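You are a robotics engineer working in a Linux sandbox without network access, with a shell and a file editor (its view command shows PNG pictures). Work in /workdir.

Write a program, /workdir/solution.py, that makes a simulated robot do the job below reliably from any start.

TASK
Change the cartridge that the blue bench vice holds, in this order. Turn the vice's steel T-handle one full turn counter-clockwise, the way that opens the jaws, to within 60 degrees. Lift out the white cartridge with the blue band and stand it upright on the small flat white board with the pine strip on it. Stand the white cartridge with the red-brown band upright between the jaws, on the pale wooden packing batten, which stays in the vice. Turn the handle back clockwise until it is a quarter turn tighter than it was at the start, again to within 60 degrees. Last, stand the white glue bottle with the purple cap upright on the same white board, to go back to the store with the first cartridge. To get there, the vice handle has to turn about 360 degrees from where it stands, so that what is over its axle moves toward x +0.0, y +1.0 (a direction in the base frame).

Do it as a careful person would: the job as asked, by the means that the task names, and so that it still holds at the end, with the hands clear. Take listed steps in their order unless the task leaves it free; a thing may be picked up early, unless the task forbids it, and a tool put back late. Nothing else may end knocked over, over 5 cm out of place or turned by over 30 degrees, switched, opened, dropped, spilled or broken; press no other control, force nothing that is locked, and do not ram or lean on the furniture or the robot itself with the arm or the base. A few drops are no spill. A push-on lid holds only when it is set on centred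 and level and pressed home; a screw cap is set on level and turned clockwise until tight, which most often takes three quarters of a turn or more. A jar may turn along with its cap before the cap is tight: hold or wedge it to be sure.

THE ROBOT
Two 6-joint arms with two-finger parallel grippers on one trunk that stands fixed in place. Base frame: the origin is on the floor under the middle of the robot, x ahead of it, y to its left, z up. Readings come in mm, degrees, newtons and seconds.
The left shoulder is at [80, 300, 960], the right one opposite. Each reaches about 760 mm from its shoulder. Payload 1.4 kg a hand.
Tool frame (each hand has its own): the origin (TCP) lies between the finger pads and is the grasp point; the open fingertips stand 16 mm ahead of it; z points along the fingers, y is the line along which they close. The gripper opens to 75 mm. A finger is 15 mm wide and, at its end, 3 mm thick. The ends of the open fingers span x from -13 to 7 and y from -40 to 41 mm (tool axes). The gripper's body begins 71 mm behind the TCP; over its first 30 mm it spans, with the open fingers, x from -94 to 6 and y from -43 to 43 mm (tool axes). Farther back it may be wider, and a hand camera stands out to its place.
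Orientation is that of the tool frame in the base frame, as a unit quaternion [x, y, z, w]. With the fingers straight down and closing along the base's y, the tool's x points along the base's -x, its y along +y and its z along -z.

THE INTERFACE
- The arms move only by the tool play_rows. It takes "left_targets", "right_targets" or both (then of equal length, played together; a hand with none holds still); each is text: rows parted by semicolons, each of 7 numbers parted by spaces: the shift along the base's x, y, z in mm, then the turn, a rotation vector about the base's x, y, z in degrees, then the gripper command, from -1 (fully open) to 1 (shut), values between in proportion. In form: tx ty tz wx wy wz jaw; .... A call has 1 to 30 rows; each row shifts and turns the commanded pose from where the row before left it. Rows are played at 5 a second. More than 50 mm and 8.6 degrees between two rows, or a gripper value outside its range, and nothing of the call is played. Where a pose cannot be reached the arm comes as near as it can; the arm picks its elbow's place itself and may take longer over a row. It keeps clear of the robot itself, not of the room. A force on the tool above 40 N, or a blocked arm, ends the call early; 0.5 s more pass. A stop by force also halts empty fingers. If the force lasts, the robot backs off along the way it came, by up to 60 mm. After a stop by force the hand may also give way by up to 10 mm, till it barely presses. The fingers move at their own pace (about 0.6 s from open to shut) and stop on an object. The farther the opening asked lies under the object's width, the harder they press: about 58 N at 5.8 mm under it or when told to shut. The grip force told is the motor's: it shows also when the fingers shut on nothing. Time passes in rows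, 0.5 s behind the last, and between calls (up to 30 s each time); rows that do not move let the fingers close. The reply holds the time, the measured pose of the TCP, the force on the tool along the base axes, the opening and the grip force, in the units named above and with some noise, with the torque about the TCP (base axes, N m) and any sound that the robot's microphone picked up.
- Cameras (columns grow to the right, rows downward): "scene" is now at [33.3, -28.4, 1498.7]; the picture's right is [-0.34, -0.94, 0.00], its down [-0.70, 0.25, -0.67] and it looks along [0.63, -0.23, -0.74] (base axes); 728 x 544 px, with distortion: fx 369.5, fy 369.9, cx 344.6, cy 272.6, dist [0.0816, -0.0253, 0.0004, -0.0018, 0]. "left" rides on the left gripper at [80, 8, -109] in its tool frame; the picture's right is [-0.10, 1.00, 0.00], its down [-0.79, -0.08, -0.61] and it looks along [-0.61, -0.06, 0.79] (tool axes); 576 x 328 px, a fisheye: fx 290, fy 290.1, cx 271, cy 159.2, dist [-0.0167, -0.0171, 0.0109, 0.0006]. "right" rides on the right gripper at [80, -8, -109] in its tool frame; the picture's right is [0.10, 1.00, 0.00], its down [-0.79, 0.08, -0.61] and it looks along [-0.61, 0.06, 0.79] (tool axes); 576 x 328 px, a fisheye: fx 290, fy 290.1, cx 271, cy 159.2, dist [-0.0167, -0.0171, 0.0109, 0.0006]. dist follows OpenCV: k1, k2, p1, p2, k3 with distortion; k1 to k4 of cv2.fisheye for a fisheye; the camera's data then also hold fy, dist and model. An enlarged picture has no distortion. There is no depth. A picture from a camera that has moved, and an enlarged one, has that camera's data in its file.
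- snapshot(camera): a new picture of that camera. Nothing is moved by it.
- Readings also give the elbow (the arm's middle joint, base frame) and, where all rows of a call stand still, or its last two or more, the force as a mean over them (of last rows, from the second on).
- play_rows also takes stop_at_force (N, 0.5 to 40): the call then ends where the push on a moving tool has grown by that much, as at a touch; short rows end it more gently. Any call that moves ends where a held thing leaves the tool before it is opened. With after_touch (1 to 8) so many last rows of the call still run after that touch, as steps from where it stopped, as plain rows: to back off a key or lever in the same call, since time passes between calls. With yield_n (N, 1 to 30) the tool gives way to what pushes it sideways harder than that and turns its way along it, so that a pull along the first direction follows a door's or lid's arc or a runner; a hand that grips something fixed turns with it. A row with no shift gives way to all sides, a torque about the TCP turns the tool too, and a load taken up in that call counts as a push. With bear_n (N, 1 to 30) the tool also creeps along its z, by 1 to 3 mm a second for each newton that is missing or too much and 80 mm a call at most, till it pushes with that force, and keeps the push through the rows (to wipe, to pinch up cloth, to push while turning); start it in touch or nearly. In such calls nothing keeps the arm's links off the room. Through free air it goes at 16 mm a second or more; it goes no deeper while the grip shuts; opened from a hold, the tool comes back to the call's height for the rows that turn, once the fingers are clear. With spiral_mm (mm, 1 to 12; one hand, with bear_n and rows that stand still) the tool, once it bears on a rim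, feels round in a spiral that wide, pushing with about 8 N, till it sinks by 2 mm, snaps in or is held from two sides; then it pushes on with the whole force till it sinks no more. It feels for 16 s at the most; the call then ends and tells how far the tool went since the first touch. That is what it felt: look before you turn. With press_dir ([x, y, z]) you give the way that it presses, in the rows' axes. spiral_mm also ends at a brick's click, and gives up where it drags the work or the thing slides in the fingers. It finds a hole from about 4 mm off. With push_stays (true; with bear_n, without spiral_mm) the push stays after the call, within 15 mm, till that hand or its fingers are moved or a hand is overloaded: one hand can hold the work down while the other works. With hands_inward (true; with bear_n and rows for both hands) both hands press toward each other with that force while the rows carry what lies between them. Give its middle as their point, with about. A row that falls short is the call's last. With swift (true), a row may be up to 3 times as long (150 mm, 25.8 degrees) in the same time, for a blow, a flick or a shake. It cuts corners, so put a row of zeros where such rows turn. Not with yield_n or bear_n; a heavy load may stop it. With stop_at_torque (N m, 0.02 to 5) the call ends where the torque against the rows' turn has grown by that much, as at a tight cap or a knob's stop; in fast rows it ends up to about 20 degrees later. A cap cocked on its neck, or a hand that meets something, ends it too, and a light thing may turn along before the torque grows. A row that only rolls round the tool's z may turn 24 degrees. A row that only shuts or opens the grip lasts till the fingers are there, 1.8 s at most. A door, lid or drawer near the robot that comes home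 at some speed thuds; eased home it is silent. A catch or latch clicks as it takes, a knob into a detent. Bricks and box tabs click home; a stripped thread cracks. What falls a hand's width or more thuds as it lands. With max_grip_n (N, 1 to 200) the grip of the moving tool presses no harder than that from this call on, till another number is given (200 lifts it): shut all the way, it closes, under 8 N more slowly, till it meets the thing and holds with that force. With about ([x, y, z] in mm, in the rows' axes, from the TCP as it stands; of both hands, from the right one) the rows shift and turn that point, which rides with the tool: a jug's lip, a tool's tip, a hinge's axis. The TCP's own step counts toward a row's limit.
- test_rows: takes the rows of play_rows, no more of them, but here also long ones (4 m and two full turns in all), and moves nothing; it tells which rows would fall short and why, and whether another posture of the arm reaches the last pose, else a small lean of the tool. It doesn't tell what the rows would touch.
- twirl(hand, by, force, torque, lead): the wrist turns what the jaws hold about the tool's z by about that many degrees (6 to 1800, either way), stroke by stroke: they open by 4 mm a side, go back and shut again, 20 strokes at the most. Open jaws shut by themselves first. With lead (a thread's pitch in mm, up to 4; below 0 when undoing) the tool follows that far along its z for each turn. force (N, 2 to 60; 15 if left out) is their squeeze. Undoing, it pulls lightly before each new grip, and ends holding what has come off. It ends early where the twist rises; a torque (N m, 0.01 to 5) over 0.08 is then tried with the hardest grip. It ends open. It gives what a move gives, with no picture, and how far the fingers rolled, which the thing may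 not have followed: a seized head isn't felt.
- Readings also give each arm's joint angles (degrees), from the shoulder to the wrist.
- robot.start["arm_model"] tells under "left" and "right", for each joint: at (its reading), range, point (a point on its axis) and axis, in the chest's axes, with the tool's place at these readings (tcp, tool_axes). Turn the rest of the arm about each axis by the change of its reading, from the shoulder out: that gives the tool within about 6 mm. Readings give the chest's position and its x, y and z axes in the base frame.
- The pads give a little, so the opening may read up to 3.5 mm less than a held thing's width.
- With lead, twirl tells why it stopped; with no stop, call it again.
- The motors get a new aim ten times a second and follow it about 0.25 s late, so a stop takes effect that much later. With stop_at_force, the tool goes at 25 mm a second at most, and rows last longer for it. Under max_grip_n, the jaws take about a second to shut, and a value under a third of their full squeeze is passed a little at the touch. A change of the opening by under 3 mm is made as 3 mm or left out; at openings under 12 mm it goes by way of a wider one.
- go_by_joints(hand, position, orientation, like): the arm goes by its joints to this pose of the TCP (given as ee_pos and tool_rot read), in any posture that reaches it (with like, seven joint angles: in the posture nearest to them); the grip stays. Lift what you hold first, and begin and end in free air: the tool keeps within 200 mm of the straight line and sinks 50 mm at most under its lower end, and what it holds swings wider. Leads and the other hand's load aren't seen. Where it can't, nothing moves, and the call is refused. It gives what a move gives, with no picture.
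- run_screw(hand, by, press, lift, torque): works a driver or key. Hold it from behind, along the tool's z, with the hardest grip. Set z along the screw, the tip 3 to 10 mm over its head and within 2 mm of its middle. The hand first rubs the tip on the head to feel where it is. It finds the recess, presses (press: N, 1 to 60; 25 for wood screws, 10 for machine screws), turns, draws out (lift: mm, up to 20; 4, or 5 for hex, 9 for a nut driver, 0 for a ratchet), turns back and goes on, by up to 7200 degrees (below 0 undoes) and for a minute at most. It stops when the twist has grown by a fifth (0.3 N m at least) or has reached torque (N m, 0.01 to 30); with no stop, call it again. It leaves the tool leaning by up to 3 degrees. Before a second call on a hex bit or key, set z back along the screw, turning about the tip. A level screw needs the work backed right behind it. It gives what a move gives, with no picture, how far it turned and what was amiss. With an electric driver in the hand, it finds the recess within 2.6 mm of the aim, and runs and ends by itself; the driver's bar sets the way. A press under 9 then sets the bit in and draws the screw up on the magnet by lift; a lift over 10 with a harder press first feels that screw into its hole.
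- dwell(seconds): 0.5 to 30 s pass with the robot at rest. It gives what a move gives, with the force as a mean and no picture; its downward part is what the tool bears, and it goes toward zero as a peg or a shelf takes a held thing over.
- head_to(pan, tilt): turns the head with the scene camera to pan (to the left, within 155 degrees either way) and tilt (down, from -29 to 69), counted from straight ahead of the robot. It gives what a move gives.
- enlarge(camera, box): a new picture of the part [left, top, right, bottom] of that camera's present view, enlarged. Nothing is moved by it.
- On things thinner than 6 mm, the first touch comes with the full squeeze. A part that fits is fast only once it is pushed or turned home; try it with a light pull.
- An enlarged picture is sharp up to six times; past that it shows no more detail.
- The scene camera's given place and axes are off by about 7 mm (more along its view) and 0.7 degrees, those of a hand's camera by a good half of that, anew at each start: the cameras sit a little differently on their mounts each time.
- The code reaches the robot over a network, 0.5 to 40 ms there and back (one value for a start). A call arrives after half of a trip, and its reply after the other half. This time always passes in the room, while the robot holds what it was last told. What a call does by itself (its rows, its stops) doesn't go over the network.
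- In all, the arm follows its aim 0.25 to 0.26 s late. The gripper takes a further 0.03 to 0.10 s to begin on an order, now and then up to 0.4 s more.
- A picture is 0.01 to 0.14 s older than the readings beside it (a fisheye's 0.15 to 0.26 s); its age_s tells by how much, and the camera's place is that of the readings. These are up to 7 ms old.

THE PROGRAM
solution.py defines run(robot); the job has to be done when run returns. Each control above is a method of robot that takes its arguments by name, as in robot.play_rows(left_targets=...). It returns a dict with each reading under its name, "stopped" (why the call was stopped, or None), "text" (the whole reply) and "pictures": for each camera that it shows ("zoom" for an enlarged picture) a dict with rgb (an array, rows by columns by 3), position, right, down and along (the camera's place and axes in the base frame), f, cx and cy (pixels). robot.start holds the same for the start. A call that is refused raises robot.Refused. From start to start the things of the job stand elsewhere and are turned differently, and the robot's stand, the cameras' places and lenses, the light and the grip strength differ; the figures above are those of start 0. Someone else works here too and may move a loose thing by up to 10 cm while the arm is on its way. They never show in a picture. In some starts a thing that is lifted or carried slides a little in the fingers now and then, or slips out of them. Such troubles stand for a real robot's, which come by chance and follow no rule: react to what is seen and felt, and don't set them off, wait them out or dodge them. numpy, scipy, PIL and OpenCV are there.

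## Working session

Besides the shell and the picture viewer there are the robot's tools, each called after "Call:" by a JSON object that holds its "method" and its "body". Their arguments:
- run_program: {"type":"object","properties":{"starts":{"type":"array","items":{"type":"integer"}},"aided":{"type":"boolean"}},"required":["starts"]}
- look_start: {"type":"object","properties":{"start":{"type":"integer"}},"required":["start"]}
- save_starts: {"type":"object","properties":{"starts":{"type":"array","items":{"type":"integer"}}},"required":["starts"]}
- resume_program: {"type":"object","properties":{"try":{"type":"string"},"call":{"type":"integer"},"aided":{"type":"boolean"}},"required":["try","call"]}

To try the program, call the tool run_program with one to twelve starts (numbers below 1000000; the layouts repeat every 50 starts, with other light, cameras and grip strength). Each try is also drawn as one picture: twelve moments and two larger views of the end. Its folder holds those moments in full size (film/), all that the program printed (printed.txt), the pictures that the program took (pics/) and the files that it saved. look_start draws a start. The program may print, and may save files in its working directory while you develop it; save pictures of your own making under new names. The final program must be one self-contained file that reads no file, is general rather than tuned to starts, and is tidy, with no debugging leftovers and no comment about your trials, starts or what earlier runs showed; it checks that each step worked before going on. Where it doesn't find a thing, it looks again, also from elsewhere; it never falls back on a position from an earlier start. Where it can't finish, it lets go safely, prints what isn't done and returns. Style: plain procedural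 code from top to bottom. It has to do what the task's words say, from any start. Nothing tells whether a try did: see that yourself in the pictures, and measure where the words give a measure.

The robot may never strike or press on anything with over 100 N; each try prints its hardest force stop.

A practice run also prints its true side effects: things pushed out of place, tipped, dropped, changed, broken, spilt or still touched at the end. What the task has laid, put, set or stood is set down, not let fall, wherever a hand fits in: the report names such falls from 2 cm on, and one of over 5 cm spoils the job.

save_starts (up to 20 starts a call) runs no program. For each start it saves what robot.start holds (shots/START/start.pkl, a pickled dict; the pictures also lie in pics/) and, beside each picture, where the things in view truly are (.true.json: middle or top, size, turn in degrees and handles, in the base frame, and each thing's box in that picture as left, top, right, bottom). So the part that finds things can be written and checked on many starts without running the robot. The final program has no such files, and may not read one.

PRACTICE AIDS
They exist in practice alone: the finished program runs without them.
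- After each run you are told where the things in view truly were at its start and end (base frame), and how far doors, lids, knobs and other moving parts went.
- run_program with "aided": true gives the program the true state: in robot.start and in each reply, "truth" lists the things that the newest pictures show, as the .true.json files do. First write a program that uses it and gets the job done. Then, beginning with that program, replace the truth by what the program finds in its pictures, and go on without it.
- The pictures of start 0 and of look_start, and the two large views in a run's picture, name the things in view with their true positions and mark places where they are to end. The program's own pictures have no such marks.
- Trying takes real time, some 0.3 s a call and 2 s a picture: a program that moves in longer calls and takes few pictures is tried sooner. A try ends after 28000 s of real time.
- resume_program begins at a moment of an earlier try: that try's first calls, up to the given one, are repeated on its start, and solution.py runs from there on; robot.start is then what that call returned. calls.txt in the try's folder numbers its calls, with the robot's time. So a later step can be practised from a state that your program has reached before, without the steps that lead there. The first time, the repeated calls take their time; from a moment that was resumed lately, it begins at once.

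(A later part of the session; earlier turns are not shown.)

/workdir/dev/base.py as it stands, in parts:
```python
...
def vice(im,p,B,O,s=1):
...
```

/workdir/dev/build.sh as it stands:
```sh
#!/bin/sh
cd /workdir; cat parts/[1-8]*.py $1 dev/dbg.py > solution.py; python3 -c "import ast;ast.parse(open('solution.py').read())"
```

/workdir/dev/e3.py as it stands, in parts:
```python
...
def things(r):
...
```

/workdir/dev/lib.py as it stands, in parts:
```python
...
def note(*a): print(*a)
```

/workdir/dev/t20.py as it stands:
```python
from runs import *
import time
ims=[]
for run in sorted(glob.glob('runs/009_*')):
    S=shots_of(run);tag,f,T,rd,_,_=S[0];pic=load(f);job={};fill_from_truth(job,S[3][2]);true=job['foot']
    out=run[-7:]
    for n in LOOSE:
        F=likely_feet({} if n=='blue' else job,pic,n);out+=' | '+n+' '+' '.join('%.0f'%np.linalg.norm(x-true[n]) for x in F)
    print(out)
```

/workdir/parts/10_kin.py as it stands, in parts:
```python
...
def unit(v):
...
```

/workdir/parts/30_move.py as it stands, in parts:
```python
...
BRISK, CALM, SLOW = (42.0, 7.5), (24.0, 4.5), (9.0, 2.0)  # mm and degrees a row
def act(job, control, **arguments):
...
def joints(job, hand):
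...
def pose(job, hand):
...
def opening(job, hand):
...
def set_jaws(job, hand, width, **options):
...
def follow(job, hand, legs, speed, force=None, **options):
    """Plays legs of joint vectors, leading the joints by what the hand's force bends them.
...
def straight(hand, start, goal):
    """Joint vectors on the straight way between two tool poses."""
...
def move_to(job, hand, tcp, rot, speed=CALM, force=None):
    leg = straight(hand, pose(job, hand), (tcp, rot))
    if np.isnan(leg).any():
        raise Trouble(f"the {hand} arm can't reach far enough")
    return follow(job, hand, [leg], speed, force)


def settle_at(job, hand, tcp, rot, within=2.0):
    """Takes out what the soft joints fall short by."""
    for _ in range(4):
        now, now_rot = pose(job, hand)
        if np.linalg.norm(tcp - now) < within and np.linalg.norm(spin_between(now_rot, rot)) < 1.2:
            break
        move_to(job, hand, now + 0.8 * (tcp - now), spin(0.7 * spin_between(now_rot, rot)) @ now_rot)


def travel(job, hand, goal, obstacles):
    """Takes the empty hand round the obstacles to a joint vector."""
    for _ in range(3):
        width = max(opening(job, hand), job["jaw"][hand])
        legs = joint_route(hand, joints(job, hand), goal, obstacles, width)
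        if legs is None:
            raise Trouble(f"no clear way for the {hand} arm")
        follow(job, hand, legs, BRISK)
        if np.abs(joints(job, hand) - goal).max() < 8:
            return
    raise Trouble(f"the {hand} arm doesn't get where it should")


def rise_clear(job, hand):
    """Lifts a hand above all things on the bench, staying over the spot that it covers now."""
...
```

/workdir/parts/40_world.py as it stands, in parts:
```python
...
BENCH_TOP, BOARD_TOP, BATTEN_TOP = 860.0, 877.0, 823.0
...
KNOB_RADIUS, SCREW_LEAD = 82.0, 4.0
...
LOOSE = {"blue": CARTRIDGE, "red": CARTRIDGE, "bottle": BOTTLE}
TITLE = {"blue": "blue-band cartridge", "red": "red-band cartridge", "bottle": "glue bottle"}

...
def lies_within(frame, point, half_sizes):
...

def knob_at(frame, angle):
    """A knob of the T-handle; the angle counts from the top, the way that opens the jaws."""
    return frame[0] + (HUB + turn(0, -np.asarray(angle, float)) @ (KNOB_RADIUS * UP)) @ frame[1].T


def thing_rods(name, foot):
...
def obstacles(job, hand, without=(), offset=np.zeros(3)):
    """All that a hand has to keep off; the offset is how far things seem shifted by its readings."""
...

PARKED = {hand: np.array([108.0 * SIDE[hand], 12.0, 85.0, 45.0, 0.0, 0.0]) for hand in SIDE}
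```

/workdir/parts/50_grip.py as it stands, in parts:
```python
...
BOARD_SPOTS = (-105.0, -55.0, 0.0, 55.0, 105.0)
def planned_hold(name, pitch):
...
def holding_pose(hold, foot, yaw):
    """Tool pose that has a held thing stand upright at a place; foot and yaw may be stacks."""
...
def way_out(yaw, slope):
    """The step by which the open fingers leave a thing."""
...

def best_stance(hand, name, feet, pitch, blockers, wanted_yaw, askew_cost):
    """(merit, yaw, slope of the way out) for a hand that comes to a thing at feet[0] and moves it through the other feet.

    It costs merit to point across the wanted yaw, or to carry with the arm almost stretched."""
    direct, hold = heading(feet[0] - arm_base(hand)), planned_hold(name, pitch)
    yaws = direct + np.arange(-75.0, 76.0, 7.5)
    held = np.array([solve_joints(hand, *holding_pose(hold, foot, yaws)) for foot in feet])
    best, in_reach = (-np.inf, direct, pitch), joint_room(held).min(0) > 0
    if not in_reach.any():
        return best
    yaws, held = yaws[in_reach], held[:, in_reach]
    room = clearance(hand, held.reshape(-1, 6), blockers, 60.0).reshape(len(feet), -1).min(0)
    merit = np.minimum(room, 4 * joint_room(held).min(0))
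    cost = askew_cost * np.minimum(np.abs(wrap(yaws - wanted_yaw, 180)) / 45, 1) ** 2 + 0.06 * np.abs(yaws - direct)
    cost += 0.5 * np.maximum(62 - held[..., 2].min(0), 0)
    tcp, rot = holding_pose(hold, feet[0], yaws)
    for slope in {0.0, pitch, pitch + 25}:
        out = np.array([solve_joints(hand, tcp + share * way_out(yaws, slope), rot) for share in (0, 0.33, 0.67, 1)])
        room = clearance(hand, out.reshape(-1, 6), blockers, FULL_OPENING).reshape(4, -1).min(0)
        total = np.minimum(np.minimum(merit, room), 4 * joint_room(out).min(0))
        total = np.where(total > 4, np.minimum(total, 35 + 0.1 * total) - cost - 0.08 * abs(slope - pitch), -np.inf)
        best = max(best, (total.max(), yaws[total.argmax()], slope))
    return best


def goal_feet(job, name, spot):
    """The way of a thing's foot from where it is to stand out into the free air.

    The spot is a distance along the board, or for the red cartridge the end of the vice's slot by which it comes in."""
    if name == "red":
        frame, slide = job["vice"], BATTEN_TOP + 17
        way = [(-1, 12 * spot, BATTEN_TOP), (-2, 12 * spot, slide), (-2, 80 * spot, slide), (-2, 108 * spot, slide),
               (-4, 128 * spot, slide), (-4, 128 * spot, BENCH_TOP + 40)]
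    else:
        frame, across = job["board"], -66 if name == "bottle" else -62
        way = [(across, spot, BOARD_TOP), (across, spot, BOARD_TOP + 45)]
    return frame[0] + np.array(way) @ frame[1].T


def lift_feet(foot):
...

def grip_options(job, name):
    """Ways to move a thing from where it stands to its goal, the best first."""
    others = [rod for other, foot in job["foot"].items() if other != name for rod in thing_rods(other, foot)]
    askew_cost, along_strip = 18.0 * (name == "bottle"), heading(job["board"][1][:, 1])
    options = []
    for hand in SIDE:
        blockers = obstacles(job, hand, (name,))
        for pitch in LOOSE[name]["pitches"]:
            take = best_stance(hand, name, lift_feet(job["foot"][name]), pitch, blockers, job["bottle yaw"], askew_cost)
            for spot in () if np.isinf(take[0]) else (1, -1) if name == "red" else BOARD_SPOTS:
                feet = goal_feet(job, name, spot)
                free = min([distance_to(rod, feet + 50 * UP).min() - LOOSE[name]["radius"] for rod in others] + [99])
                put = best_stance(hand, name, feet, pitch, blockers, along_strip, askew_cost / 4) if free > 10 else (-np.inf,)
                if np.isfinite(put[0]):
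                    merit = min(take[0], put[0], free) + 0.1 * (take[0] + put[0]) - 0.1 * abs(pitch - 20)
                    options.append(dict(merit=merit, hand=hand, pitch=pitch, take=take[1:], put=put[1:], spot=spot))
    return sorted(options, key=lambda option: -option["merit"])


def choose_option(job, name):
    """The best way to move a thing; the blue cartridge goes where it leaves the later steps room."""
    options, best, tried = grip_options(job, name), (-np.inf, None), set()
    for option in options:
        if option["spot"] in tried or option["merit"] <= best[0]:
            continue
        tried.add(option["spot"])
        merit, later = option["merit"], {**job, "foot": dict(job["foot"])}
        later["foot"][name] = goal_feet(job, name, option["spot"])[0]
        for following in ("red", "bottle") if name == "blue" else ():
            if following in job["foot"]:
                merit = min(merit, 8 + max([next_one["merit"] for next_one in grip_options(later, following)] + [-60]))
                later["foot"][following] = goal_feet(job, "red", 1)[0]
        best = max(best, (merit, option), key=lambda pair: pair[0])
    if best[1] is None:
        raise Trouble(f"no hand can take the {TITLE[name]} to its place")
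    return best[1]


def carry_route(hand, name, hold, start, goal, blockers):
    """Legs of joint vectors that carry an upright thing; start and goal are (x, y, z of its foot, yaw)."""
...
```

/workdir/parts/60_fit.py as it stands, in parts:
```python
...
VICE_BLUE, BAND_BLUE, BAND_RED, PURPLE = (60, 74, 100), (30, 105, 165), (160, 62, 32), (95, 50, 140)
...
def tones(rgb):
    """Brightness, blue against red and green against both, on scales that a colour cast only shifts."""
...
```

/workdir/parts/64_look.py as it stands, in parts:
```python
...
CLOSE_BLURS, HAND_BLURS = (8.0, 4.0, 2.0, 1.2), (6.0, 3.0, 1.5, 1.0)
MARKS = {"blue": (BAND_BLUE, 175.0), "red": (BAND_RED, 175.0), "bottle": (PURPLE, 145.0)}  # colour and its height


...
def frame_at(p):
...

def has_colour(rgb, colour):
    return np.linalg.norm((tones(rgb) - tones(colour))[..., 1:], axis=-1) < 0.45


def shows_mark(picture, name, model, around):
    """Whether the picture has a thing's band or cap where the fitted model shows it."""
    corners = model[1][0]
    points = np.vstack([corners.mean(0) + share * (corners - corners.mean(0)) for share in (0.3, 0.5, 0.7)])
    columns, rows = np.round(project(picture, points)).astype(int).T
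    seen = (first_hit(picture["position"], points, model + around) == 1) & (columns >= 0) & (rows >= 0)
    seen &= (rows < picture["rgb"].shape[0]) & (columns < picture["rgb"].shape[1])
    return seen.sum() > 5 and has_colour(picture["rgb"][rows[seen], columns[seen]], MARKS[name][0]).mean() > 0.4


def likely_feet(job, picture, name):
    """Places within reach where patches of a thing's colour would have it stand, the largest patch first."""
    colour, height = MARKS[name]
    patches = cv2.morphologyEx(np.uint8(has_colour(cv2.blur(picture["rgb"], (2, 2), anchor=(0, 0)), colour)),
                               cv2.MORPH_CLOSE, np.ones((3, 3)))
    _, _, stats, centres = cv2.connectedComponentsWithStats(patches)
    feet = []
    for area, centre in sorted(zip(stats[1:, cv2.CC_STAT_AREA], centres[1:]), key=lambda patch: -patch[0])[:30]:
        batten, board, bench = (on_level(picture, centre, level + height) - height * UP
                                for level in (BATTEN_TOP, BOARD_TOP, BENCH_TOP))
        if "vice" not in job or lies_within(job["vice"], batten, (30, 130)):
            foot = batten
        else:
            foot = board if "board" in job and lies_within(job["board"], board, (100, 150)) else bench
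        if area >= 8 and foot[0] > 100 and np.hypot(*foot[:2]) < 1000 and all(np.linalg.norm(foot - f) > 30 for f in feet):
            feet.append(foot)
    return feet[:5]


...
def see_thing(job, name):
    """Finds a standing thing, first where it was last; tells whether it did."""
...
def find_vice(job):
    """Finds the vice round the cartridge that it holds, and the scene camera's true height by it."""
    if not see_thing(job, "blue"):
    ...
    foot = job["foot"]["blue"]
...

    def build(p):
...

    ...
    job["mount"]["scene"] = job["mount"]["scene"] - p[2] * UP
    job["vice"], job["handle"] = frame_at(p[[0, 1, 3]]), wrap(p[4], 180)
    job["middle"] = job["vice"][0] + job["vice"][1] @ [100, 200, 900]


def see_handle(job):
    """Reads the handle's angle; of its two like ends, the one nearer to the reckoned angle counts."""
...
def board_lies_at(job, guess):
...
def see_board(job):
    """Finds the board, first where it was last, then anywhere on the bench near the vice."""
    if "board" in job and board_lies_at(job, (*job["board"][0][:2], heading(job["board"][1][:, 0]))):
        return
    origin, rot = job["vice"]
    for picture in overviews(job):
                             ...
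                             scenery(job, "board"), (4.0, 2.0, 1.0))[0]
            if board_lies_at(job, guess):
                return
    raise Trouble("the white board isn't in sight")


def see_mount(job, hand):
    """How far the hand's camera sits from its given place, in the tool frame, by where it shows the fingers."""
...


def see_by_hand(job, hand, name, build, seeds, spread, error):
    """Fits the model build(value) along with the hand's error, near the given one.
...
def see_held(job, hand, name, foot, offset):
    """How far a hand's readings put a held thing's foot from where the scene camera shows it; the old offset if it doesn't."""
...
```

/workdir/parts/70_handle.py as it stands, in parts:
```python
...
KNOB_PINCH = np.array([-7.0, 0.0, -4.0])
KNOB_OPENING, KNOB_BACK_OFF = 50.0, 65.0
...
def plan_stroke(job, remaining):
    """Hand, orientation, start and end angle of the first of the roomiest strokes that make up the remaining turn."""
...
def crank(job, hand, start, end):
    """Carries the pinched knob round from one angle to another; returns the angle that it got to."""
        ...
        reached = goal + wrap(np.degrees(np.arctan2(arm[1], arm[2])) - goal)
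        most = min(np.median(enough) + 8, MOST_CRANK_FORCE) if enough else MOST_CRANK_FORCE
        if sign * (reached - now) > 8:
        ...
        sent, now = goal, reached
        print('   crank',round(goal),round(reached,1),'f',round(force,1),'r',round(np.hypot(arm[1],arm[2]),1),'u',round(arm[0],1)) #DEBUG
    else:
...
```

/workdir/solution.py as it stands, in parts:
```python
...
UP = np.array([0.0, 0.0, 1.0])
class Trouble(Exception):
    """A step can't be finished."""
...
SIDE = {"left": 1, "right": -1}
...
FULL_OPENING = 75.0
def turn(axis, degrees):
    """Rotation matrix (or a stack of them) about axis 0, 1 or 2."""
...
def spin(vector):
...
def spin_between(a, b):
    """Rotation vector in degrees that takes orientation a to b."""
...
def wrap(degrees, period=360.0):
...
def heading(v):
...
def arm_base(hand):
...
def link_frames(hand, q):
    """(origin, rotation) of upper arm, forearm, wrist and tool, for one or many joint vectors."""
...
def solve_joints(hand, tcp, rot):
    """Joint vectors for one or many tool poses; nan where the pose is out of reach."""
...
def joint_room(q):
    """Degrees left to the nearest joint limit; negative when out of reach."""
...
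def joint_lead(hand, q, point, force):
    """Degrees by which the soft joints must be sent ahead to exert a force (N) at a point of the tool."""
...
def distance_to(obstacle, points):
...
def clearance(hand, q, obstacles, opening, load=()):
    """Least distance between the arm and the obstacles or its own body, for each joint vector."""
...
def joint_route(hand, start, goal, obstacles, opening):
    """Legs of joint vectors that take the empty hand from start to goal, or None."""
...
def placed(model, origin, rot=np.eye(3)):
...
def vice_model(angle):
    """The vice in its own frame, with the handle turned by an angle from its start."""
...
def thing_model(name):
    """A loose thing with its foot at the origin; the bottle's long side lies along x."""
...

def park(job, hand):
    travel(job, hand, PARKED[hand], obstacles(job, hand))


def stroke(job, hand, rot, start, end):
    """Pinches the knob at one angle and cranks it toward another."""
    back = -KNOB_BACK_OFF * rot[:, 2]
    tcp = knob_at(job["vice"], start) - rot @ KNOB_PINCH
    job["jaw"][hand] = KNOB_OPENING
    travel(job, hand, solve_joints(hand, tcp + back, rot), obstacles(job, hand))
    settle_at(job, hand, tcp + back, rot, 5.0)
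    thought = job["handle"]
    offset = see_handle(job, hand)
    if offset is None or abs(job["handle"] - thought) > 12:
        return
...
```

```bash
cd /workdir; python3 - <<'E'
p='/workdir/parts/64_look.py';s=open(p).read()
s=s.replace('''MARKS = {"blue": (BAND_BLUE, 175.0), "red": (BAND_RED, 175.0), "bottle": (PURPLE, 145.0)}  # colour and its height
''','''# The band or cap that marks each thing: its colour in a picture and its height over the foot.
MARKS = {"blue": ((26, 52, 76), 175.0), "red": ((86, 35, 17), 175.0), "bottle": ((60, 37, 69), 145.0)}
''')
s=s.replace('''def has_colour(rgb, colour):
    return np.linalg.norm((tones(rgb) - tones(colour))[..., 1:], axis=-1) < 0.45
''','''def has_colour(rgb, colour, strength):
    """Which pixels have a colour's hue, with at least a share of its strength."""
    wanted = tones(colour)[1:]
    along, across = np.moveaxis(tones(rgb)[..., 1:] @ unit(np.array([wanted, wanted[::-1] * [1, -1]])).T, -1, 0)
    return (along > strength * np.linalg.norm(wanted)) & (np.abs(across) < 0.21)
''')
s=s.replace("has_colour(picture[\"rgb\"][rows[seen], columns[seen]], MARKS[name][0]).mean()","has_colour(picture[\"rgb\"][rows[seen], columns[seen]], MARKS[name][0], 0.45).mean()")
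s=s.replace('''np.uint8(has_colour(cv2.blur(picture["rgb"], (2, 2), anchor=(0, 0)), colour)),
                               cv2.MORPH_CLOSE''','''np.uint8(has_colour(cv2.GaussianBlur(picture["rgb"], (3, 3), 0.6), colour, 0.7)),
                               cv2.MORPH_CLOSE''')
open(p,'w').write(s)
E
python3 dev/t20.py
```

```text
_start1 | blue 10 | red 10 | bottle 8
start11 | blue 8 | red 13 | bottle 9
start13 | blue 28 | red 17 | bottle 13
start15 | blue 10 | red 15 | bottle 15
_start2 | blue 23 | red 15 | bottle 4
start20 | blue 30 | red 17 | bottle 10
start23 | blue 12 | red 10 416 233 | bottle 16
start26 | blue 19 | red 15 | bottle 1
start28 | blue 35 | red 29 | bottle 17
_start6 | blue 15 | red 9 | bottle 5
_start7 | blue 26 | red 27 | bottle 7
_start9 | blue 20 | red 9 | bottle 14
```

```bash
cd /workdir; for s in 2 7 26; do echo == $s; grep -v crank runs/009_start$s/printed.txt | cut -c1-200 | grep -v "^stroke\|handle thought" ; done; grep -h "handle thought" runs/009_start*/printed.txt | awk '{printf "%d ", $3-$5}'
```

```text
== 2
  sees blue [0. 0. 0.] 0
  sees red [0. 0. 0.] 0
  sees bottle [0. 0. 0.] 0
STOP 51 stopped in row 4 (right hand): the arm was blocked (hand on something outside); the commanded pose is now the measured one
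blue {'merit': np.float64(40.72960870406096), 'hand': 'right', 'pitch': 0.0, 'take': (np.float64(41.35520372763878), 25.0), 'put': (np.float64(41.96873327960334), 0.0), 'spot': 105.0}
  true-pred [ 4.2 -3.2  0.5] tilt 1 w 44.3
  true-pred [ 4.1 -3.7 -3.3] tilt 2 w 44.3
  true-pred [ -0.2  -8.5 -13.2] tilt 0 w 43.9
   way off [-1.1 -0.5 -1.8]
   down off [0.4 1.5 5. ]
   lower 35.0 2.4 1.6
   lower 34.3 1.6 -0.8
   stands off [-3.1 -2.1  7.4]
  sees blue [-1.9 -9.4  0. ] 1
red {'merit': np.float64(50.07077802298604), 'hand': 'right', 'pitch': 16.0, 'take': (np.float64(60.53684763753881), 16.0), 'put': (np.float64(18.125206296698536), 16.0), 'spot': 1}
JUMP 128 adhesive cartridge [395.0, 293.0, 977.0] [400.0, 291.0, 978.0] 0 [array([ 140.3,  751.6, 1176.6]), array([ 399.4,  303. , 1026.1])]
  true-pred [ 6.7 -2.9  0.5] tilt 0 w 45.4
  true-pred [ 7.2 -3.  -1.8] tilt 1 w 45.4
  true-pred [ 5.4 -1.5  1.5] tilt 1 w 45.4
   way off [1.7 0.6 2.7]
   way off [0.2 0.3 1.8]
   way off [-0.2  0.9 -2.2]
   way off [-0.1  0.1  0.2]
   way off [ 0.4 -0.5 -0.1]
   down off [ 0.3 -0.4 -2.1]
   lower 28.8 6.2 1.6
   lower 28.5 1.5 -0.8
   stands off [-3.9 -1.7 -3.6]
  sees red [ 1. -3.  0.] 0
STOP 200 stopped in row 5 (right hand): the arm was blocked (hand on something outside); the commanded pose is now the measured one
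STOP 214 stopped in row 4 (right hand): the arm was blocked (hand on something outside); the commanded pose is now the measured one
STOP 228 stopped in row 4 (right hand): the arm was blocked (hand on something outside); the commanded pose is now the measured one
STOP 245 stopped in row 4 (right hand): the arm was blocked (hand on something outside); the commanded pose is now the measured one
STOP 261 stopped in row 4 (right hand): the arm was blocked (hand on something outside); the commanded pose is now the measured one
  sees red [3. 3. 0.] 0
bottle {'merit': np.float64(42.56263265182489), 'hand': 'left', 'pitch': 8.0, 'take': (np.float64(-1.9131351786811253), 8.0), 'put': (np.float64(10.687865345716688), 8.0), 'spot': -55.0}
  true-pred [-0.   0.7  0.5] tilt 0 w 29.1
  true-pred [-0.8  0.5 -1.9] tilt 0 w 29.1
  true-pred [ 2.9 -3.  -9.1] tilt 2 w 28.3
   way off [ 0.9 -0.6 -0.1]
   down off [ 2.2 -1.   3. ]
   lower 23.4 1.2 1.3
   lower 24.2 0.8 -0.7
   stands off [-2.8  0.2  7.1]
  sees bottle [-6.2 -9.4  0. ] 0
== 7
  sees blue [0. 0. 0.] 0
  sees red [0. 0. 0.] 0
  sees bottle [0. 0. 0.] 0
blue {'merit': np.float64(52.951964980902076), 'hand': 'right', 'pitch': 32.0, 'take': (np.float64(-38.47423552804889), 32.0), 'put': (np.float64(-25.253163394573882), 32.0), 'spot': 0.0}
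  true-pred [-1.4 -1.3  0.5] tilt 2 w 45.8
  true-pred [-2.7 -1.8 -0.8] tilt 1 w 45.8
  true-pred [-3.7 -3.5  0.2] tilt 1 w 45.8
   way off [ 0.3  0.2 -0.8]
   down off [-1.   0.5 -1. ]
   lower 19.3 4.9 1.6
   lower 19.0 0.9 -0.8
   stands off [-3.4  1.8 -0.7]
  sees blue [-6.  1.  0.] 1
red {'merit': np.float64(47.74925417637487), 'hand': 'right', 'pitch': 24.0, 'take': (np.float64(11.199429661150218), 24.0), 'put': (np.float64(-42.197548480133214), 24.0), 'spot': -1}
  true-pred [-0.   0.2  0.5] tilt 0 w 46.2
  true-pred [-0.5  0.1 -2. ] tilt 1 w 46.2
  true-pred [-0.2 -4.5 -5.8] tilt 2 w 46.0
   way off [-0.6  0.5 -0.4]
   way off [ 1.7 -1.6  0.8]
   way off [-0.2 -0.  -0.7]
   way off [0.1 1.7 0.3]
   way off [-0.6  1.5 -0.1]
   down off [-0.6  1.8 -0.5]
   lower 19.6 1.4 1.6
   lower 19.3 0.8 -0.8
   stands off [-1.   3.2  3.3]
bottle {'merit': np.float64(44.480436246384954), 'hand': 'right', 'pitch': 24.0, 'take': (np.float64(1.6365770416167182), 24.0), 'put': (np.float64(-65.24528947313286), 24.0), 'spot': 105.0}
  true-pred [-0.  -0.9  0.5] tilt 0 w 29.0
  true-pred [-0.6 -0.7 -1.3] tilt 1 w 29.0
  true-pred [ 0.6 -2.6 -6.4] tilt 3 w 29.0
   way off [-0.8 -0.2  0. ]
   down off [ 3.  -0.1  0.8]
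   lower 10.4 0.4 1.3
   lower 10.3 0.6 -0.7
   stands off [ 3.2 -0.1  5.8]
  sees bottle [4. 1. 0.] 0
== 26
  sees blue [0. 0. 0.] 0
  sees red [0. 0. 0.] 0
  sees bottle [0. 0. 0.] 0
blue {'merit': np.float64(52.07259705648299), 'hand': 'right', 'pitch': 24.0, 'take': (np.float64(-25.29714233858729), 24.0), 'put': (np.float64(-6.86750896132291), 24.0), 'spot': 0.0}
  true-pred [-0.5  1.   0.5] tilt 1 w 45.6
  true-pred [-1.7 -1.  -2. ] tilt 1 w 45.6
  true-pred [-0.8 -3.7 -1.4] tilt 2 w 45.6
   way off [-0.8  0.5 -1.9]
   down off [-0.9 -0.1  0.3]
   lower 23.3 5.3 1.6
   lower 23.9 1.0 -0.8
   stands off [-2.5 -0.5  0.1]
  sees blue [-4. -6.  0.] 0
red {'merit': np.float64(21.601015062070587), 'hand': 'right', 'pitch': 32.0, 'take': (np.float64(79.0183553605927), 32.0), 'put': (np.float64(-26.335410003881346), 32.0), 'spot': 1}
  true-pred [ 4.3 -0.2  0.5] tilt 0 w 47.0
  true-pred [ 3.4  0.5 -0.6] tilt 0 w 47.0
  true-pred [-1.7 -1.6 -2.1] tilt 1 w 46.7
   way off [ 0.7 -0.5  0.8]
   way off [-1.   0.1 -0.4]
   way off [ 0.4  0.4 -0.7]
   way off [2.3 0.4 1. ]
   way off [ 1.8 -2.1  2.6]
   down off [ 0.6 -1.7  2.4]
   lower 18.5 6.0 1.6
   lower 17.5 0.8 -0.8
   stands off [-0.9  0.9  1.7]
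  sees red [-2.  2.  0.] 0
  sees red [4. 0. 0.] 0
bottle {'merit': np.float64(44.87879205096198), 'hand': 'right', 'pitch': 24.0, 'take': (np.float64(18.679651701527863), 24.0), 'put': (np.float64(-25.89941371559419), 24.0), 'spot': 105.0}
  true-pred [ 3.  -4.1  0.5] tilt 3 w 28.4
  true-pred [ 2.  -3.9 -1.3] tilt 3 w 28.4
  true-pred [-2.  -5.9 -0.2] tilt 3 w 28.4
   way off [ 1.8 -0.7  1.5]
   down off [ 0.9 -0.8  1. ]
   lower 16.8 6.7 1.3
   lower 16.5 0.6 -0.7
   stands off [-3.4  0.4 -0.2]
  sees bottle [ -7. -10.   0.] 0
0 0 1 -44 0 2 -4 0 18 0 22 0 -5 -5 0 0 1 -1 1 0 -2 -1 -2 0 0 2 8 -23 0 2 6 0 -4 -5 -15 0 -5 -5 -3 0 0 2 7 0 2 0 -3 -4 -1 -10 -5 -6 -6 -3 0 0 3 7 2 4 0 -4 -4 -3 -5 -5 -6 -7 -5 0 0 2 1 8 8 3 -28 0 5 0 0 -5 -1 -4 -8 0 -3 0 0 0 4 2 2 5 0 -3 -4 -4 -7 -5 -7 -5 0 0 2 1 0 0 -2 0 -2 0 0 1 22 0 1 3 2 0 -2 -1 0 0 0 2 -1 0 0 -1 -1 -4 0 0 0 2 1 0 0 -3 -2 0 0 0 1 0 1 0 0 -3 0 -1 
```

```bash
cd /workdir; python3 - <<'E'
p='/workdir/parts/50_grip.py';s=open(p).read()
a=s.index('def best_stance');b=s.index('def goal_feet')
s=s[:a]+'''def best_stance(hand, hold, feet, blockers, wanted_yaw, askew_cost):
    """(merit, yaw, slope of the way out) for a hand that comes to a thing at feet[0] and moves it through the other feet.

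    It costs merit to point across the wanted yaw, or to carry with the arm almost stretched."""
    direct, pitch = heading(feet[0] - arm_base(hand)), round(np.degrees(np.arcsin(-hold[1][2, 2])))
    yaws = direct + np.arange(-75.0, 76.0, 7.5)
    held = np.array([solve_joints(hand, *holding_pose(hold, foot, yaws)) for foot in feet])
    best, in_reach = (-np.inf, direct, pitch), joint_room(held).min(0) > 0
    if not in_reach.any():
        return best
    yaws, held = yaws[in_reach], held[:, in_reach]
    room = clearance(hand, held.reshape(-1, 6), blockers, 60.0).reshape(len(feet), -1).min(0)
    merit = np.minimum(room, 4 * joint_room(held).min(0))
    cost = askew_cost * np.minimum(np.abs(wrap(yaws - wanted_yaw, 180)) / 45, 1) ** 2 + 0.06 * np.abs(yaws - direct)
    cost += 0.5 * np.maximum(62 - held[..., 2].min(0), 0)
    tcp, rot = holding_pose(hold, feet[0], yaws)
    for slope in {0, pitch, pitch + 25}:
        out = np.array([solve_joints(hand, tcp + share * way_out(yaws, slope), rot) for share in (0, 0.33, 0.67, 1)])
        room = clearance(hand, out.reshape(-1, 6), blockers, FULL_OPENING).reshape(4, -1).min(0)
        total = np.minimum(np.minimum(merit, room), 4 * joint_room(out).min(0))
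        total = np.where(total > 4, np.minimum(total, 35 + 0.1 * total) - cost - 0.08 * abs(slope - pitch), -np.inf)
        best = max(best, (total.max(), yaws[total.argmax()], slope))
    return best


'''+s[b:]
a=s.index('def grip_options');b=s.index('def choose_option')
s=s[:a]+'''def put_stance(job, hand, name, hold, feet, offset=np.zeros(3)):
    """The best stance in which to set a thing down, its merit capped by the room between it and the other things."""
    others = [rod for other, foot in job["foot"].items() if other != name for rod in thing_rods(other, foot)]
    free = min([distance_to(rod, feet + 50 * UP).min() - LOOSE[name]["radius"] for rod in others] + [99])
    if free < 10:
        return -np.inf, 0.0, 0.0
    merit, yaw, slope = best_stance(hand, hold, feet + offset, obstacles(job, hand, (name,), offset),
                                    heading(job["board"][1][:, 1]), 5.0 * (name == "bottle"))
    return min(merit, free), yaw, slope


def spots_for(name):
    return (1, -1) if name == "red" else BOARD_SPOTS


def grip_options(job, name):
    """Ways to move a thing from where it stands to its goal, the best first."""
    options = []
    for hand in SIDE:
        blockers = obstacles(job, hand, (name,))
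        for pitch in LOOSE[name]["pitches"]:
            hold = planned_hold(name, pitch)
            take = best_stance(hand, hold, lift_feet(job["foot"][name]), blockers, job["bottle yaw"], 18.0 * (name == "bottle"))
            for spot in spots_for(name) if np.isfinite(take[0]) else ():
                put = put_stance(job, hand, name, hold, goal_feet(job, name, spot))[0]
                merit = min(take[0], put) + 0.1 * (take[0] + put) - 0.1 * abs(pitch - 20)
                if np.isfinite(merit):
                    options.append(dict(merit=merit, hand=hand, pitch=pitch, yaw=take[1], slope=take[2], spot=spot))
    return sorted(options, key=lambda option: -option["merit"])


'''+s[b:]
s=s.replace('''def choose_option(job, name):
    """The best way to move a thing; the blue cartridge goes where it leaves the later steps room."""
    options, best, tried = grip_options(job, name), (-np.inf, None), set()
''','''def choose_option(job, name, failed):
    """The best way to move a thing, if possible unlike those that failed.

    The blue cartridge goes where it leaves the later steps room."""
    options, best, tried = grip_options(job, name), (-np.inf, None), set()
    options = [option for option in options if (option["hand"], option["pitch"]) not in failed] or options
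''')
s=s.replace('-66 if name == "bottle"','-68 if name == "bottle"')
open(p,'w').write(s)

p='/workdir/parts/30_move.py';s=open(p).read()
s=s.replace('''    if np.isnan(leg).any():
        raise Trouble(f"the {hand} arm can't reach far enough")
    return follow(job, hand, [leg], speed, force)
''','''    return "out of reach" if np.isnan(leg).any() else follow(job, hand, [leg], speed, force)
''')
a=s.index('def settle_at');b=s.index('def travel')
s=s[:a]+'''def settle_at(job, hand, tcp, rot, within=2.0):
    """Takes out what the soft joints fall short by, but doesn't keep pushing against something."""
    added = np.zeros(3)
    for _ in range(4):
        now, now_rot = pose(job, hand)
        if np.linalg.norm(tcp - now) < within and np.linalg.norm(spin_between(now_rot, rot)) < 1.2 or np.linalg.norm(added) > 30:
            break
        added += 0.8 * (tcp - now)
        move_to(job, hand, now + 0.8 * (tcp - now), spin(0.7 * spin_between(now_rot, rot)) @ now_rot)


'''+s[b:]
s=s.replace('''        legs = joint_route(hand, joints(job, hand), goal, obstacles, width)
''','''        legs = joint_route(hand, joints(job, hand), goal, obstacles, width) if joint_room(goal) > -5 else None
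''')
open(p,'w').write(s)
p='/workdir/parts/70_handle.py';s=open(p).read()
s=s.replace("np.median(enough) + 8,","np.median(enough) + 14,")
s=s.replace("print('   crank',round(goal),round(reached,1),'f',round(force,1),'r',round(np.hypot(arm[1],arm[2]),1),'u',round(arm[0],1)) #DEBUG","note('   crank',round(goal),round(reached,1),'f',round(force,1),'r',round(np.hypot(arm[1],arm[2]),1),'u',round(arm[0],1)) #DEBUG")
s+='''

def pinch_pose(job, angle, rot, error, back_off):
    """The pose by a hand's readings in which it pinches a knob, or stands back from that."""
    knob = knob_at(job["vice"], angle) - SCREW_LEAD * job["handle"] / 360 * job["vice"][1][:, 0]
    rot = spin(error[3:]) @ rot
    return knob + error[:3] - rot @ (KNOB_PINCH + back_off * UP), rot


def stroke(job, hand, rot, start, end):
    """Pinches the knob at one angle and cranks it toward another."""
    error, thought = job["handle error"][hand], job["handle"]
    job["jaw"][hand], job["offset"][hand] = KNOB_OPENING, error[:3]
    ready = pinch_pose(job, start, rot, error, KNOB_BACK_OFF)
    if joint_room(solve_joints(hand, *ready)) < 0:
        ready = pinch_pose(job, start, rot, error * [1, 1, 1, 0, 0, 0], KNOB_BACK_OFF - 10)
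    travel(job, hand, solve_joints(hand, *ready), obstacles(job, hand, offset=error[:3]))
    settle_at(job, hand, *ready, 5.0)
    seen = see_by_hand(job, hand, "vice", lambda angle: placed(vice_model(angle), *job["vice"]), [thought], 8, error)
    if seen is None:
        return
    error, job["handle"] = seen
    job["handle error"][hand], job["offset"][hand] = error, error[:3]
    if abs(job["handle"] - thought) > 15:
        return
    start += job["handle"] - thought
    move_to(job, hand, *pinch_pose(job, start, rot, error, 0.7 * KNOB_BACK_OFF))
    if not move_to(job, hand, *pinch_pose(job, start, rot, error, 0.0)):
        settle_at(job, hand, *pinch_pose(job, start, rot, error, 0.0), 3.0)
        if 14 < set_jaws(job, hand, 0.0) < 24:
            note('  pinched', opening(job, hand), joints(job, hand)) #DEBUG
            job["handle"] += crank(job, hand, start, end) - start
        set_jaws(job, hand, KNOB_OPENING)
    tcp, rot = pose(job, hand)
    move_to(job, hand, tcp - KNOB_BACK_OFF * rot[:, 2], rot)


def turn_handle(job, by):
    """Turns the handle till it stands at an angle from its start, counted the way that opens the jaws."""
    target, busy, idle = job["handle at first"] + by, None, 0
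    for _ in range(30):
        before = job["handle"]
        there = abs(target - before) < (20 if idle < 2 else 45)
        if there and busy is None:
            return
        hand, rot, start, end = (None,) * 4 if there else plan_stroke(job, target - before)
        if busy not in (None, hand):
            park(job, busy)
        busy = hand
        if not there:
            note('stroke', hand, rot[:, 2], start, end, before) #DEBUG
            stroke(job, hand, rot, start, end)
            idle = idle + 1 if abs(job["handle"] - before) < 10 else 0
            if idle:
                park(job, busy)
                busy = None
        if busy is None:
            see_handle(job)
        if idle > 4:
            break
    raise Trouble("the handle doesn't get to its angle")
'''
open(p,'w').write(s)
p='/workdir/parts/40_world.py';s=open(p).read()
s=s.replace('''

PARKED = {hand: np.array([108.0 * SIDE[hand], 12.0, 85.0, 45.0, 0.0, 0.0]) for hand in SIDE}
''','''

def park(job, hand):
    travel(job, hand, PARKED[hand], obstacles(job, hand, offset=job["offset"][hand]))
    job["offset"][hand] = np.zeros(3)


def clear_arms(job):
    """Takes both arms out of the camera's way, high over whatever is on the bench."""
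    bench = [("box", np.array([900.0, 0.0, 550.0]), np.eye(3), np.array([650.0, 900.0, 550.0]))]
    for hand in SIDE:
        rise_clear(job, hand)
        travel(job, hand, PARKED[hand], bench)
''')
s=s.replace('''TITLE = {''','''PARKED = {hand: np.array([108.0 * SIDE[hand], 12.0, 85.0, 45.0, 0.0, 0.0]) for hand in SIDE}
TITLE = {''')
open(p,'w').write(s)
E
cat > parts/80_steps.py <<'E'

# ---------------------------------------------------------------- moving a thing

def holds(job, hand, name):
    least, greatest = LOOSE[name]["widths"]
    return least - 6 < opening(job, hand) < greatest + 4


def held_foot(job, hand, hold):
    tcp, rot = pose(job, hand)
    return tcp + rot @ hold[0]


def take(job, name, option):
    """Grips a standing thing, led by the hand's camera; returns the hold, or None if that fails."""
    hand, foot, size = option["hand"], job["foot"][name], LOOSE[name]
    tcp, rot = holding_pose(planned_hold(name, option["pitch"]), foot, option["yaw"])
    out, error, facing = way_out(option["yaw"], option["slope"]), np.zeros(6), job["bottle yaw"]
    ready = tcp + out + 20 * UP * (joint_room(solve_joints(hand, tcp + out + 20 * UP, rot)) > 0)
    job["jaw"][hand] = FULL_OPENING
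    travel(job, hand, solve_joints(hand, ready, rot), obstacles(job, hand))
    settle_at(job, hand, ready, rot, 6.0)
    for share in (0.65, 0.0):
        seen = see_by_hand(job, hand, name, lambda yaw: placed(thing_model(name), foot, turn(2, yaw)), [facing], 12, error)
        if seen is None:
            break
        error, facing = seen
        job["offset"][hand] = error[:3]
        goal = tcp + error[:3] + share * out, spin(error[3:] * [1, 1, 0]) @ rot
        if move_to(job, hand, *goal):
            break
        settle_at(job, hand, *goal, 3.0)
    else:
        set_jaws(job, hand, 0.0)
        note('  gripped', opening(job, hand), joints(job, hand)) #DEBUG
        if holds(job, hand, name):
            now, held = pose(job, hand)
            pinch = held.T @ (foot + error[:3] + size["grip"] * UP - now) * [1, 0, 1]
            return pinch - size["grip"] * held.T @ UP, turn(2, -option["yaw"]) @ held
        set_jaws(job, hand, FULL_OPENING)
    move_to(job, hand, tcp + error[:3] + out, rot)
    return None


def bring(job, hand, hold, foot, yaw, within=3.0):
    """Takes a held thing straight to a place; tells whether it got there."""
    tcp, rot = holding_pose(hold, foot, yaw)
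    move_to(job, hand, tcp, rot, SLOW)
    settle_at(job, hand, tcp, rot, within)
    note('   off', held_foot(job, hand, hold) - foot) #DEBUG
    return np.linalg.norm(held_foot(job, hand, hold) - foot) < 12


def lift(job, hand, name, hold, foot, yaw):
    """Takes over the weight of the gripped thing and raises its foot to a place."""
    job["push"][hand] = (hold[0] + LOOSE[name]["middle"] * hold[1].T @ UP, job["push"][hand][1])
    leg = straight(hand, pose(job, hand), holding_pose(hold, foot, yaw))
    if not np.isnan(leg).any():
        follow(job, hand, [np.array([leg[0]] * 6), leg], (14.0, 2.0), LOOSE[name]["weight"] * UP)
    settle_at(job, hand, *holding_pose(hold, foot, yaw), 7.0)


def lower_until_standing(job, hand, name):
    """Lets the weight of the held thing down on what lies under it; tells whether it came to stand."""
    point, force = job["push"][hand]
    for _ in range(7):
        q, height = joints(job, hand), pose(job, hand)[0][2]
        step = -0.6 * LOOSE[name]["weight"] * UP
        free_fall = height - link_frames(hand, q + joint_lead(hand, q, point, step))[3][0][2]
        force = force + step
        follow(job, hand, [np.array([q] * 6)], (4.0, 1.0), force)
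        note('   lower', free_fall, height - pose(job, hand)[0][2], force[2]) #DEBUG
        if force[2] < 0 and height - pose(job, hand)[0][2] < 0.2 * free_fall:
            return True
    return False


def set_down(job, hand, name, hold, feet, yaw):
    """Takes a held thing from feet[-1] down to feet[0]; tells whether it stands there, or else backs out with it."""
    number = len(feet) - 2
    while number > 0 and bring(job, hand, hold, feet[number], yaw):
        number -= 1
    if number == 0:
        bring(job, hand, hold, feet[0] + 6 * UP, yaw)
        standing = lower_until_standing(job, hand, name)
        note('   stands off', held_foot(job, hand, hold) - feet[0]) #DEBUG
        if standing and held_foot(job, hand, hold)[2] < feet[0][2] + 13:
            return True
        lift(job, hand, name, hold, feet[1], yaw)
    for foot in feet[number + 1:]:
        bring(job, hand, hold, foot, yaw)
    return False


def let_go(job, hand, name, hold, yaw, slope):
    """Opens the fingers and draws them back from a thing."""
    job["foot"][name] = held_foot(job, hand, hold) - job["offset"][hand]
    job["foot"][name][2] = level_under(job, job["foot"][name])
    job["push"][hand] = (np.zeros(3), np.zeros(3))
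    set_jaws(job, hand, FULL_OPENING)
    move_to(job, hand, pose(job, hand)[0] + way_out(yaw, slope), turn(2, yaw) @ hold[1])


def plan_carry(job, hand, name, hold, start, places):
    """Feet, yaw, slope and route for the first of the places to which the held thing can be taken, or None."""
    offset = job["offset"][hand]
    for feet in places:
        merit, yaw, slope = put_stance(job, hand, name, hold, feet, offset)
        if np.isfinite(merit):
            legs = carry_route(hand, name, hold, start + np.append(offset, 0), np.append(feet[-1] + offset, yaw),
                               obstacles(job, hand, (name,), offset))
            if legs is not None:
                return feet, yaw, slope, legs
    return None


def carry(job, name, option, hold):
    """Takes the gripped thing to its goal and lets go of it there; if it won't stand there, where it came from."""
    hand, yaw, slope, feet = option["hand"], option["yaw"], option["slope"], lift_feet(job["foot"].pop(name))
    home, lifted = goal_feet(job, "red", 1) if name == "blue" else feet, False
    spots = sorted(spots_for(name), key=lambda spot: abs(spot - option["spot"]))
    for attempt in range(5):
        places = [goal_feet(job, name, spot) for spot in spots if attempt < 4] + [home] * lifted
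        plan = plan_carry(job, hand, name, hold, np.append(feet[-1], yaw), places)
        if plan is None:
            break
        if not lifted:
            lift(job, hand, name, hold, feet[-1] + job["offset"][hand], yaw)
            lifted = True
        if not holds(job, hand, name):
            break
        feet, yaw, slope, legs = plan
        note(' carry', name, feet[0], yaw, slope, len(legs)) #DEBUG
        follow(job, hand, legs, CALM)
        if not holds(job, hand, name):
            break
        if not bring(job, hand, hold, feet[-1] + job["offset"][hand], yaw, 5.0):
            feet = [held_foot(job, hand, hold) - job["offset"][hand]]
            continue
        act(job, "snapshot", camera=hand) #DEBUG
        note('hover', name, hand, hold, held_foot(job, hand, hold)) #DEBUG
        job["offset"][hand] = see_held(job, hand, name, held_foot(job, hand, hold), job["offset"][hand])
        if name != "red" and board_has_moved(job):
            continue
        if set_down(job, hand, name, hold, feet + job["offset"][hand], yaw):
            lifted = False
            break
    if lifted and holds(job, hand, name):
        lower_until_standing(job, hand, name)
    let_go(job, hand, name, hold, yaw, slope)


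def in_place(job, name):
    """Whether a thing was last seen standing where the job wants it."""
    frame, reach = (job["vice"], (12, 65)) if name == "red" else (job["board"], (88, 138))
    return name in job["foot"] and lies_within(frame, job["foot"][name], reach)


def move_thing(job, name):
    """Moves a thing till it is seen standing at its goal."""
    failed = []
    for _ in range(6):
        survey(job)
        if name not in job["foot"]:
            raise Trouble(f"the {TITLE[name]} isn't seen standing anywhere")
        if in_place(job, name):
            return
        option = choose_option(job, name, failed[1:])
        note(name, option) #DEBUG
        failed.append((option["hand"], option["pitch"]))
        hold = take(job, name, option)
        if hold is not None:
            carry(job, name, option, hold)
        park(job, option["hand"])
    raise Trouble(f"the {TITLE[name]} doesn't get to its place")


# ---------------------------------------------------------------- the job

STEPS = [("opening the vice by a full turn", turn_handle, 360.0),
         ("standing the blue-band cartridge on the board", move_thing, "blue"),
         ("standing the red-band cartridge between the jaws", move_thing, "red"),
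         ("closing the vice a quarter turn tighter than it was", turn_handle, -90.0),
         ("standing the glue bottle on the board", move_thing, "bottle")]


def run(robot):
    job = {"robot": robot, "reading": robot.start, "foot": {}, "bottle yaw": 0.0, "crank force": 7.0,
           "middle": turn(2, robot.start["head pan, tilt"][0]) @ [550.0, 0.0, 900.0],
           "jaw": {hand: FULL_OPENING for hand in SIDE}, "push": {hand: (np.zeros(3), np.zeros(3)) for hand in SIDE},
           "offset": {hand: np.zeros(3) for hand in SIDE}, "handle error": {hand: np.zeros(6) for hand in SIDE}}
    job["mount"] = {"scene": np.zeros(3), **{hand: see_mount(job, hand) for hand in SIDE}}
    left_to_do = list(STEPS)
    try:
        clear_arms(job)
        find_vice(job)
        survey(job)
        while left_to_do:
            _, step, argument = left_to_do[0]
            step(job, argument)
            left_to_do.pop(0)
    except (Trouble, robot.Refused) as trouble:
        print(f"Stopped, as {trouble}. Not done: {', '.join(title for title, _, _ in left_to_do)}.")
E
python3 - <<'E'
p='/workdir/parts/64_look.py';s=open(p).read()
s=s.replace('''    job["vice"], job["handle"] = frame_at(p[[0, 1, 3]]), wrap(p[4], 180)
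''','''    job["vice"] = frame_at(p[[0, 1, 3]])
    job["handle"] = job["handle at first"] = wrap(p[4], 180)
''')
s=s.replace('''def see_mount(job, hand):''','''def board_has_moved(job):
    """Looks at the board past the arm; tells whether it now lies elsewhere."""
    before = job["board"]
    see_board(job)
    moved = np.abs(before[0] - job["board"][0] + 100 * (before[1] - job["board"][1]).T).max() > 10
    if not moved:
        job["board"] = before
    return moved


def survey(job):
    if not see_board(job):
        raise Trouble("the white board isn't in sight")
    for name in LOOSE:
        see_thing(job, name)


def see_mount(job, hand):''')
s=s.replace('''    """Finds the board, first where it was last, then anywhere on the bench near the vice."""''','''    """Finds the board, first where it was last, then anywhere on the bench near the vice; tells whether it did."""''')
s=s.replace('''heading(job["board"][1][:, 0]))):
        return
''','''heading(job["board"][1][:, 0]))):
        return True
''')
s=s.replace('''            if board_lies_at(job, guess):
                return
    raise Trouble("the white board isn't in sight")
''','''            if board_lies_at(job, guess):
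                return True
    return False
''')
open(p,'w').write(s)
p='/workdir/parts/40_world.py';s=open(p).read()
s=s.replace('''def knob_at(frame, angle):''','''def level_under(job, point):
    if lies_within(job["vice"], point, (30, 130)):
        return BATTEN_TOP
    return BOARD_TOP if lies_within(job["board"], point, (100, 150)) else BENCH_TOP


def knob_at(frame, angle):''')
open(p,'w').write(s)
E
sh dev/build.sh; wc solution.py; python3 - <<'E'
import sys;sys.path.insert(0,'/workdir/dev')
from lib import *
bench = [("box", np.array([900.0, 0.0, 550.0]), np.eye(3), np.array([650.0, 900.0, 550.0]))]
for h in SIDE: print(link_frames(h,PARKED[h])[3][0],clearance(h,PARKED[h],bench,75.))
E
```

```text
 1390  9001 68661 solution.py
[ -75.5  717.2 1031.5] [158.9]
[ -75.5 -717.2 1031.5] [158.9]
```

Call:
{"method": "run_program", "body": {"starts": [0,13,14]}}

```text
start 0: the program ran to its end; ended at 492 s after 303 calls; force stops 0; side effects: none; picture: runs/010_start0/film.png
truly, at the start (base frame, mm): vice handle middle [301.0, -460.0, 777.0], turned to 720.0 degrees (shut 0.0, open 4900.0); silicone cartridge middle [462.0, -440.0, 940.0], turned 0.0 degrees; cleated board middle [670.0, -303.0, 868.0], turned 90.0 degrees; adhesive cartridge middle [598.0, -47.0, 977.0], turned 90.0 degrees; pale batten middle [461.0, -460.0, 808.0], turned 0.0 degrees; glue bottle middle [531.0, -74.0, 947.0], turned 90.0 degrees; vice jaw middle [422.0, -460.0, 813.0], slid to 6.0 (shut -2.0, open 55.0); pine cleat middle [670.0, -303.0, 886.0], turned 90.0 degrees; worktop end piece middle [720.0, -553.0, 914.0], turned 0.0 degrees
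truly, at the end (base frame, mm): vice handle middle [302.0, -460.0, 777.0], turned to 804.2 degrees (shut 0.0, open 4900.0); silicone cartridge middle [611.0, -305.0, 994.0], turned 20.0 degrees; cleated board middle [670.0, -303.0, 868.0], turned 90.0 degrees; adhesive cartridge middle [462.0, -441.0, 940.0], turned 30.0 degrees; pale batten middle [462.0, -460.0, 808.0], turned 0.0 degrees; glue bottle middle [600.0, -204.0, 965.0], turned 8.0 degrees
truly, parts that move: vice handle turns from 0 (shut) to 4900 (open) degrees: 720 at the start, 351.5 to 804.2 on the way, 804.2 at the end; vice jaw slides from -2 (shut) to 55 (open) mm: 6 at the start, 1.9 to 6.9 on the way, 6.9 at the end; left cleat screw slides from -1 (shut) to 27 (open) mm: 26 at the start, 26 to 26 on the way, 26 at the end; back right carcass screw slides from -1 (shut) to 23 (open) mm: 0 at the start, 0 to 0 on the way, 0 at the end; front right carcass screw slides from -1 (shut) to 23 (open) mm: 0 at the start, 0 to 0 on the way, 0 at the end; right cleat screw slides from -1 (shut) to 27 (open) mm: 26 at the start, 26 to 26 on the way, 26 at the end

start 13: the program ran to its end; ended at 523 s after 305 calls; force stops 0; side effects: none; picture: runs/010_start13/film.png
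truly, at the start (base frame, mm): vice handle middle [574.0, -148.0, 777.0], turned to 720.0 degrees (shut 0.0, open 4900.0); silicone cartridge middle [672.0, -20.0, 940.0], turned 45.0 degrees; cleated board middle [733.0, 215.0, 868.0], turned 135.0 degrees; adhesive cartridge middle [479.0, 327.0, 977.0], turned 36.0 degrees; pale batten middle [687.0, -35.0, 808.0], turned 45.0 degrees; glue bottle middle [561.0, 407.0, 947.0], turned -145.0 degrees; vice jaw middle [659.0, -62.0, 813.0], slid to 6.0 (shut -2.0, open 55.0); pine cleat middle [733.0, 215.0, 886.0], turned 135.0 degrees
truly, at the end (base frame, mm): vice handle middle [574.0, -147.0, 777.0], turned to 802.5 degrees (shut 0.0, open 4900.0); silicone cartridge middle [682.0, 176.0, 995.0], turned 75.0 degrees; cleated board middle [733.0, 215.0, 868.0], turned 135.0 degrees; adhesive cartridge middle [680.0, -26.0, 940.0], turned -15.0 degrees; pale batten middle [687.0, -34.0, 808.0], turned 45.0 degrees; glue bottle middle [561.0, 407.0, 947.0], turned -145.0 degrees
truly, parts that move: vice handle turns from 0 (shut) to 4900 (open) degrees: 720 at the start, 365.9 to 802.5 on the way, 802.5 at the end; vice jaw slides from -2 (shut) to 55 (open) mm: 6 at the start, 2.1 to 6.9 on the way, 6.9 at the end; front right carcass screw slides from -1 (shut) to 23 (open) mm: 0 at the start, 0 to 0 on the way, 0 at the end; right cleat screw slides from -1 (shut) to 27 (open) mm: 26 at the start, 26 to 26 on the way, 26 at the end; back right carcass screw slides from -1 (shut) to 23 (open) mm: 0 at the start, 0 to 0 on the way, 0 at the end; left cleat screw slides from -1 (shut) to 27 (open) mm: 26 at the start, 26 to 26 on the way, 26 at the end
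Stopped, as the glue bottle doesn't get to its place. Not done: standing the glue bottle on the board.

start 14: the program ran to its end; ended at 153 s after 100 calls; force stops 2, the hardest at 42 N; side effects: none; picture: runs/010_start14/film.png
truly, at the start (base frame, mm): vice handle middle [201.0, -510.0, 777.0], turned to 720.0 degrees (shut 0.0, open 4900.0); silicone cartridge middle [362.0, -490.0, 940.0], turned 0.0 degrees; cleated board middle [570.0, -405.0, 868.0], turned 90.0 degrees; adhesive cartridge middle [487.0, -120.0, 977.0], turned -96.0 degrees; pale batten middle [361.0, -510.0, 808.0], turned 0.0 degrees; glue bottle middle [471.0, -196.0, 947.0], turned 145.0 degrees; vice jaw middle [322.0, -510.0, 813.0], slid to 6.0 (shut -2.0, open 55.0); worktop end piece middle [620.0, -655.0, 914.0], turned 0.0 degrees
truly, at the end (base frame, mm): vice handle middle [201.0, -510.0, 777.0], turned to 704.8 degrees (shut 0.0, open 4900.0); silicone cartridge middle [362.0, -490.0, 940.0], turned 0.0 degrees; cleated board middle [570.0, -405.0, 868.0], turned 90.0 degrees; adhesive cartridge middle [487.0, -120.0, 977.0], turned -96.0 degrees; pale batten middle [361.0, -510.0, 808.0], turned 0.0 degrees; glue bottle middle [471.0, -196.0, 947.0], turned 145.0 degrees
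truly, parts that move: vice handle turns from 0 (shut) to 4900 (open) degrees: 720 at the start, 704.8 to 720.9 on the way, 704.8 at the end; vice jaw slides from -2 (shut) to 55 (open) mm: 6 at the start, 5.8 to 6 on the way, 5.8 at the end; right cleat screw slides from -1 (shut) to 27 (open) mm: 26 at the start, 26 to 26 on the way, 26 at the end; left cleat screw slides from -1 (shut) to 27 (open) mm: 26 at the start, 26 to 26 on the way, 26 at the end
Stopped, as the handle doesn't get to its angle. Not done: opening the vice by a full turn, standing the blue-band cartridge on the board, standing the red-band cartridge between the jaws, closing the vice a quarter turn tighter than it was, standing the glue bottle on the board.
```

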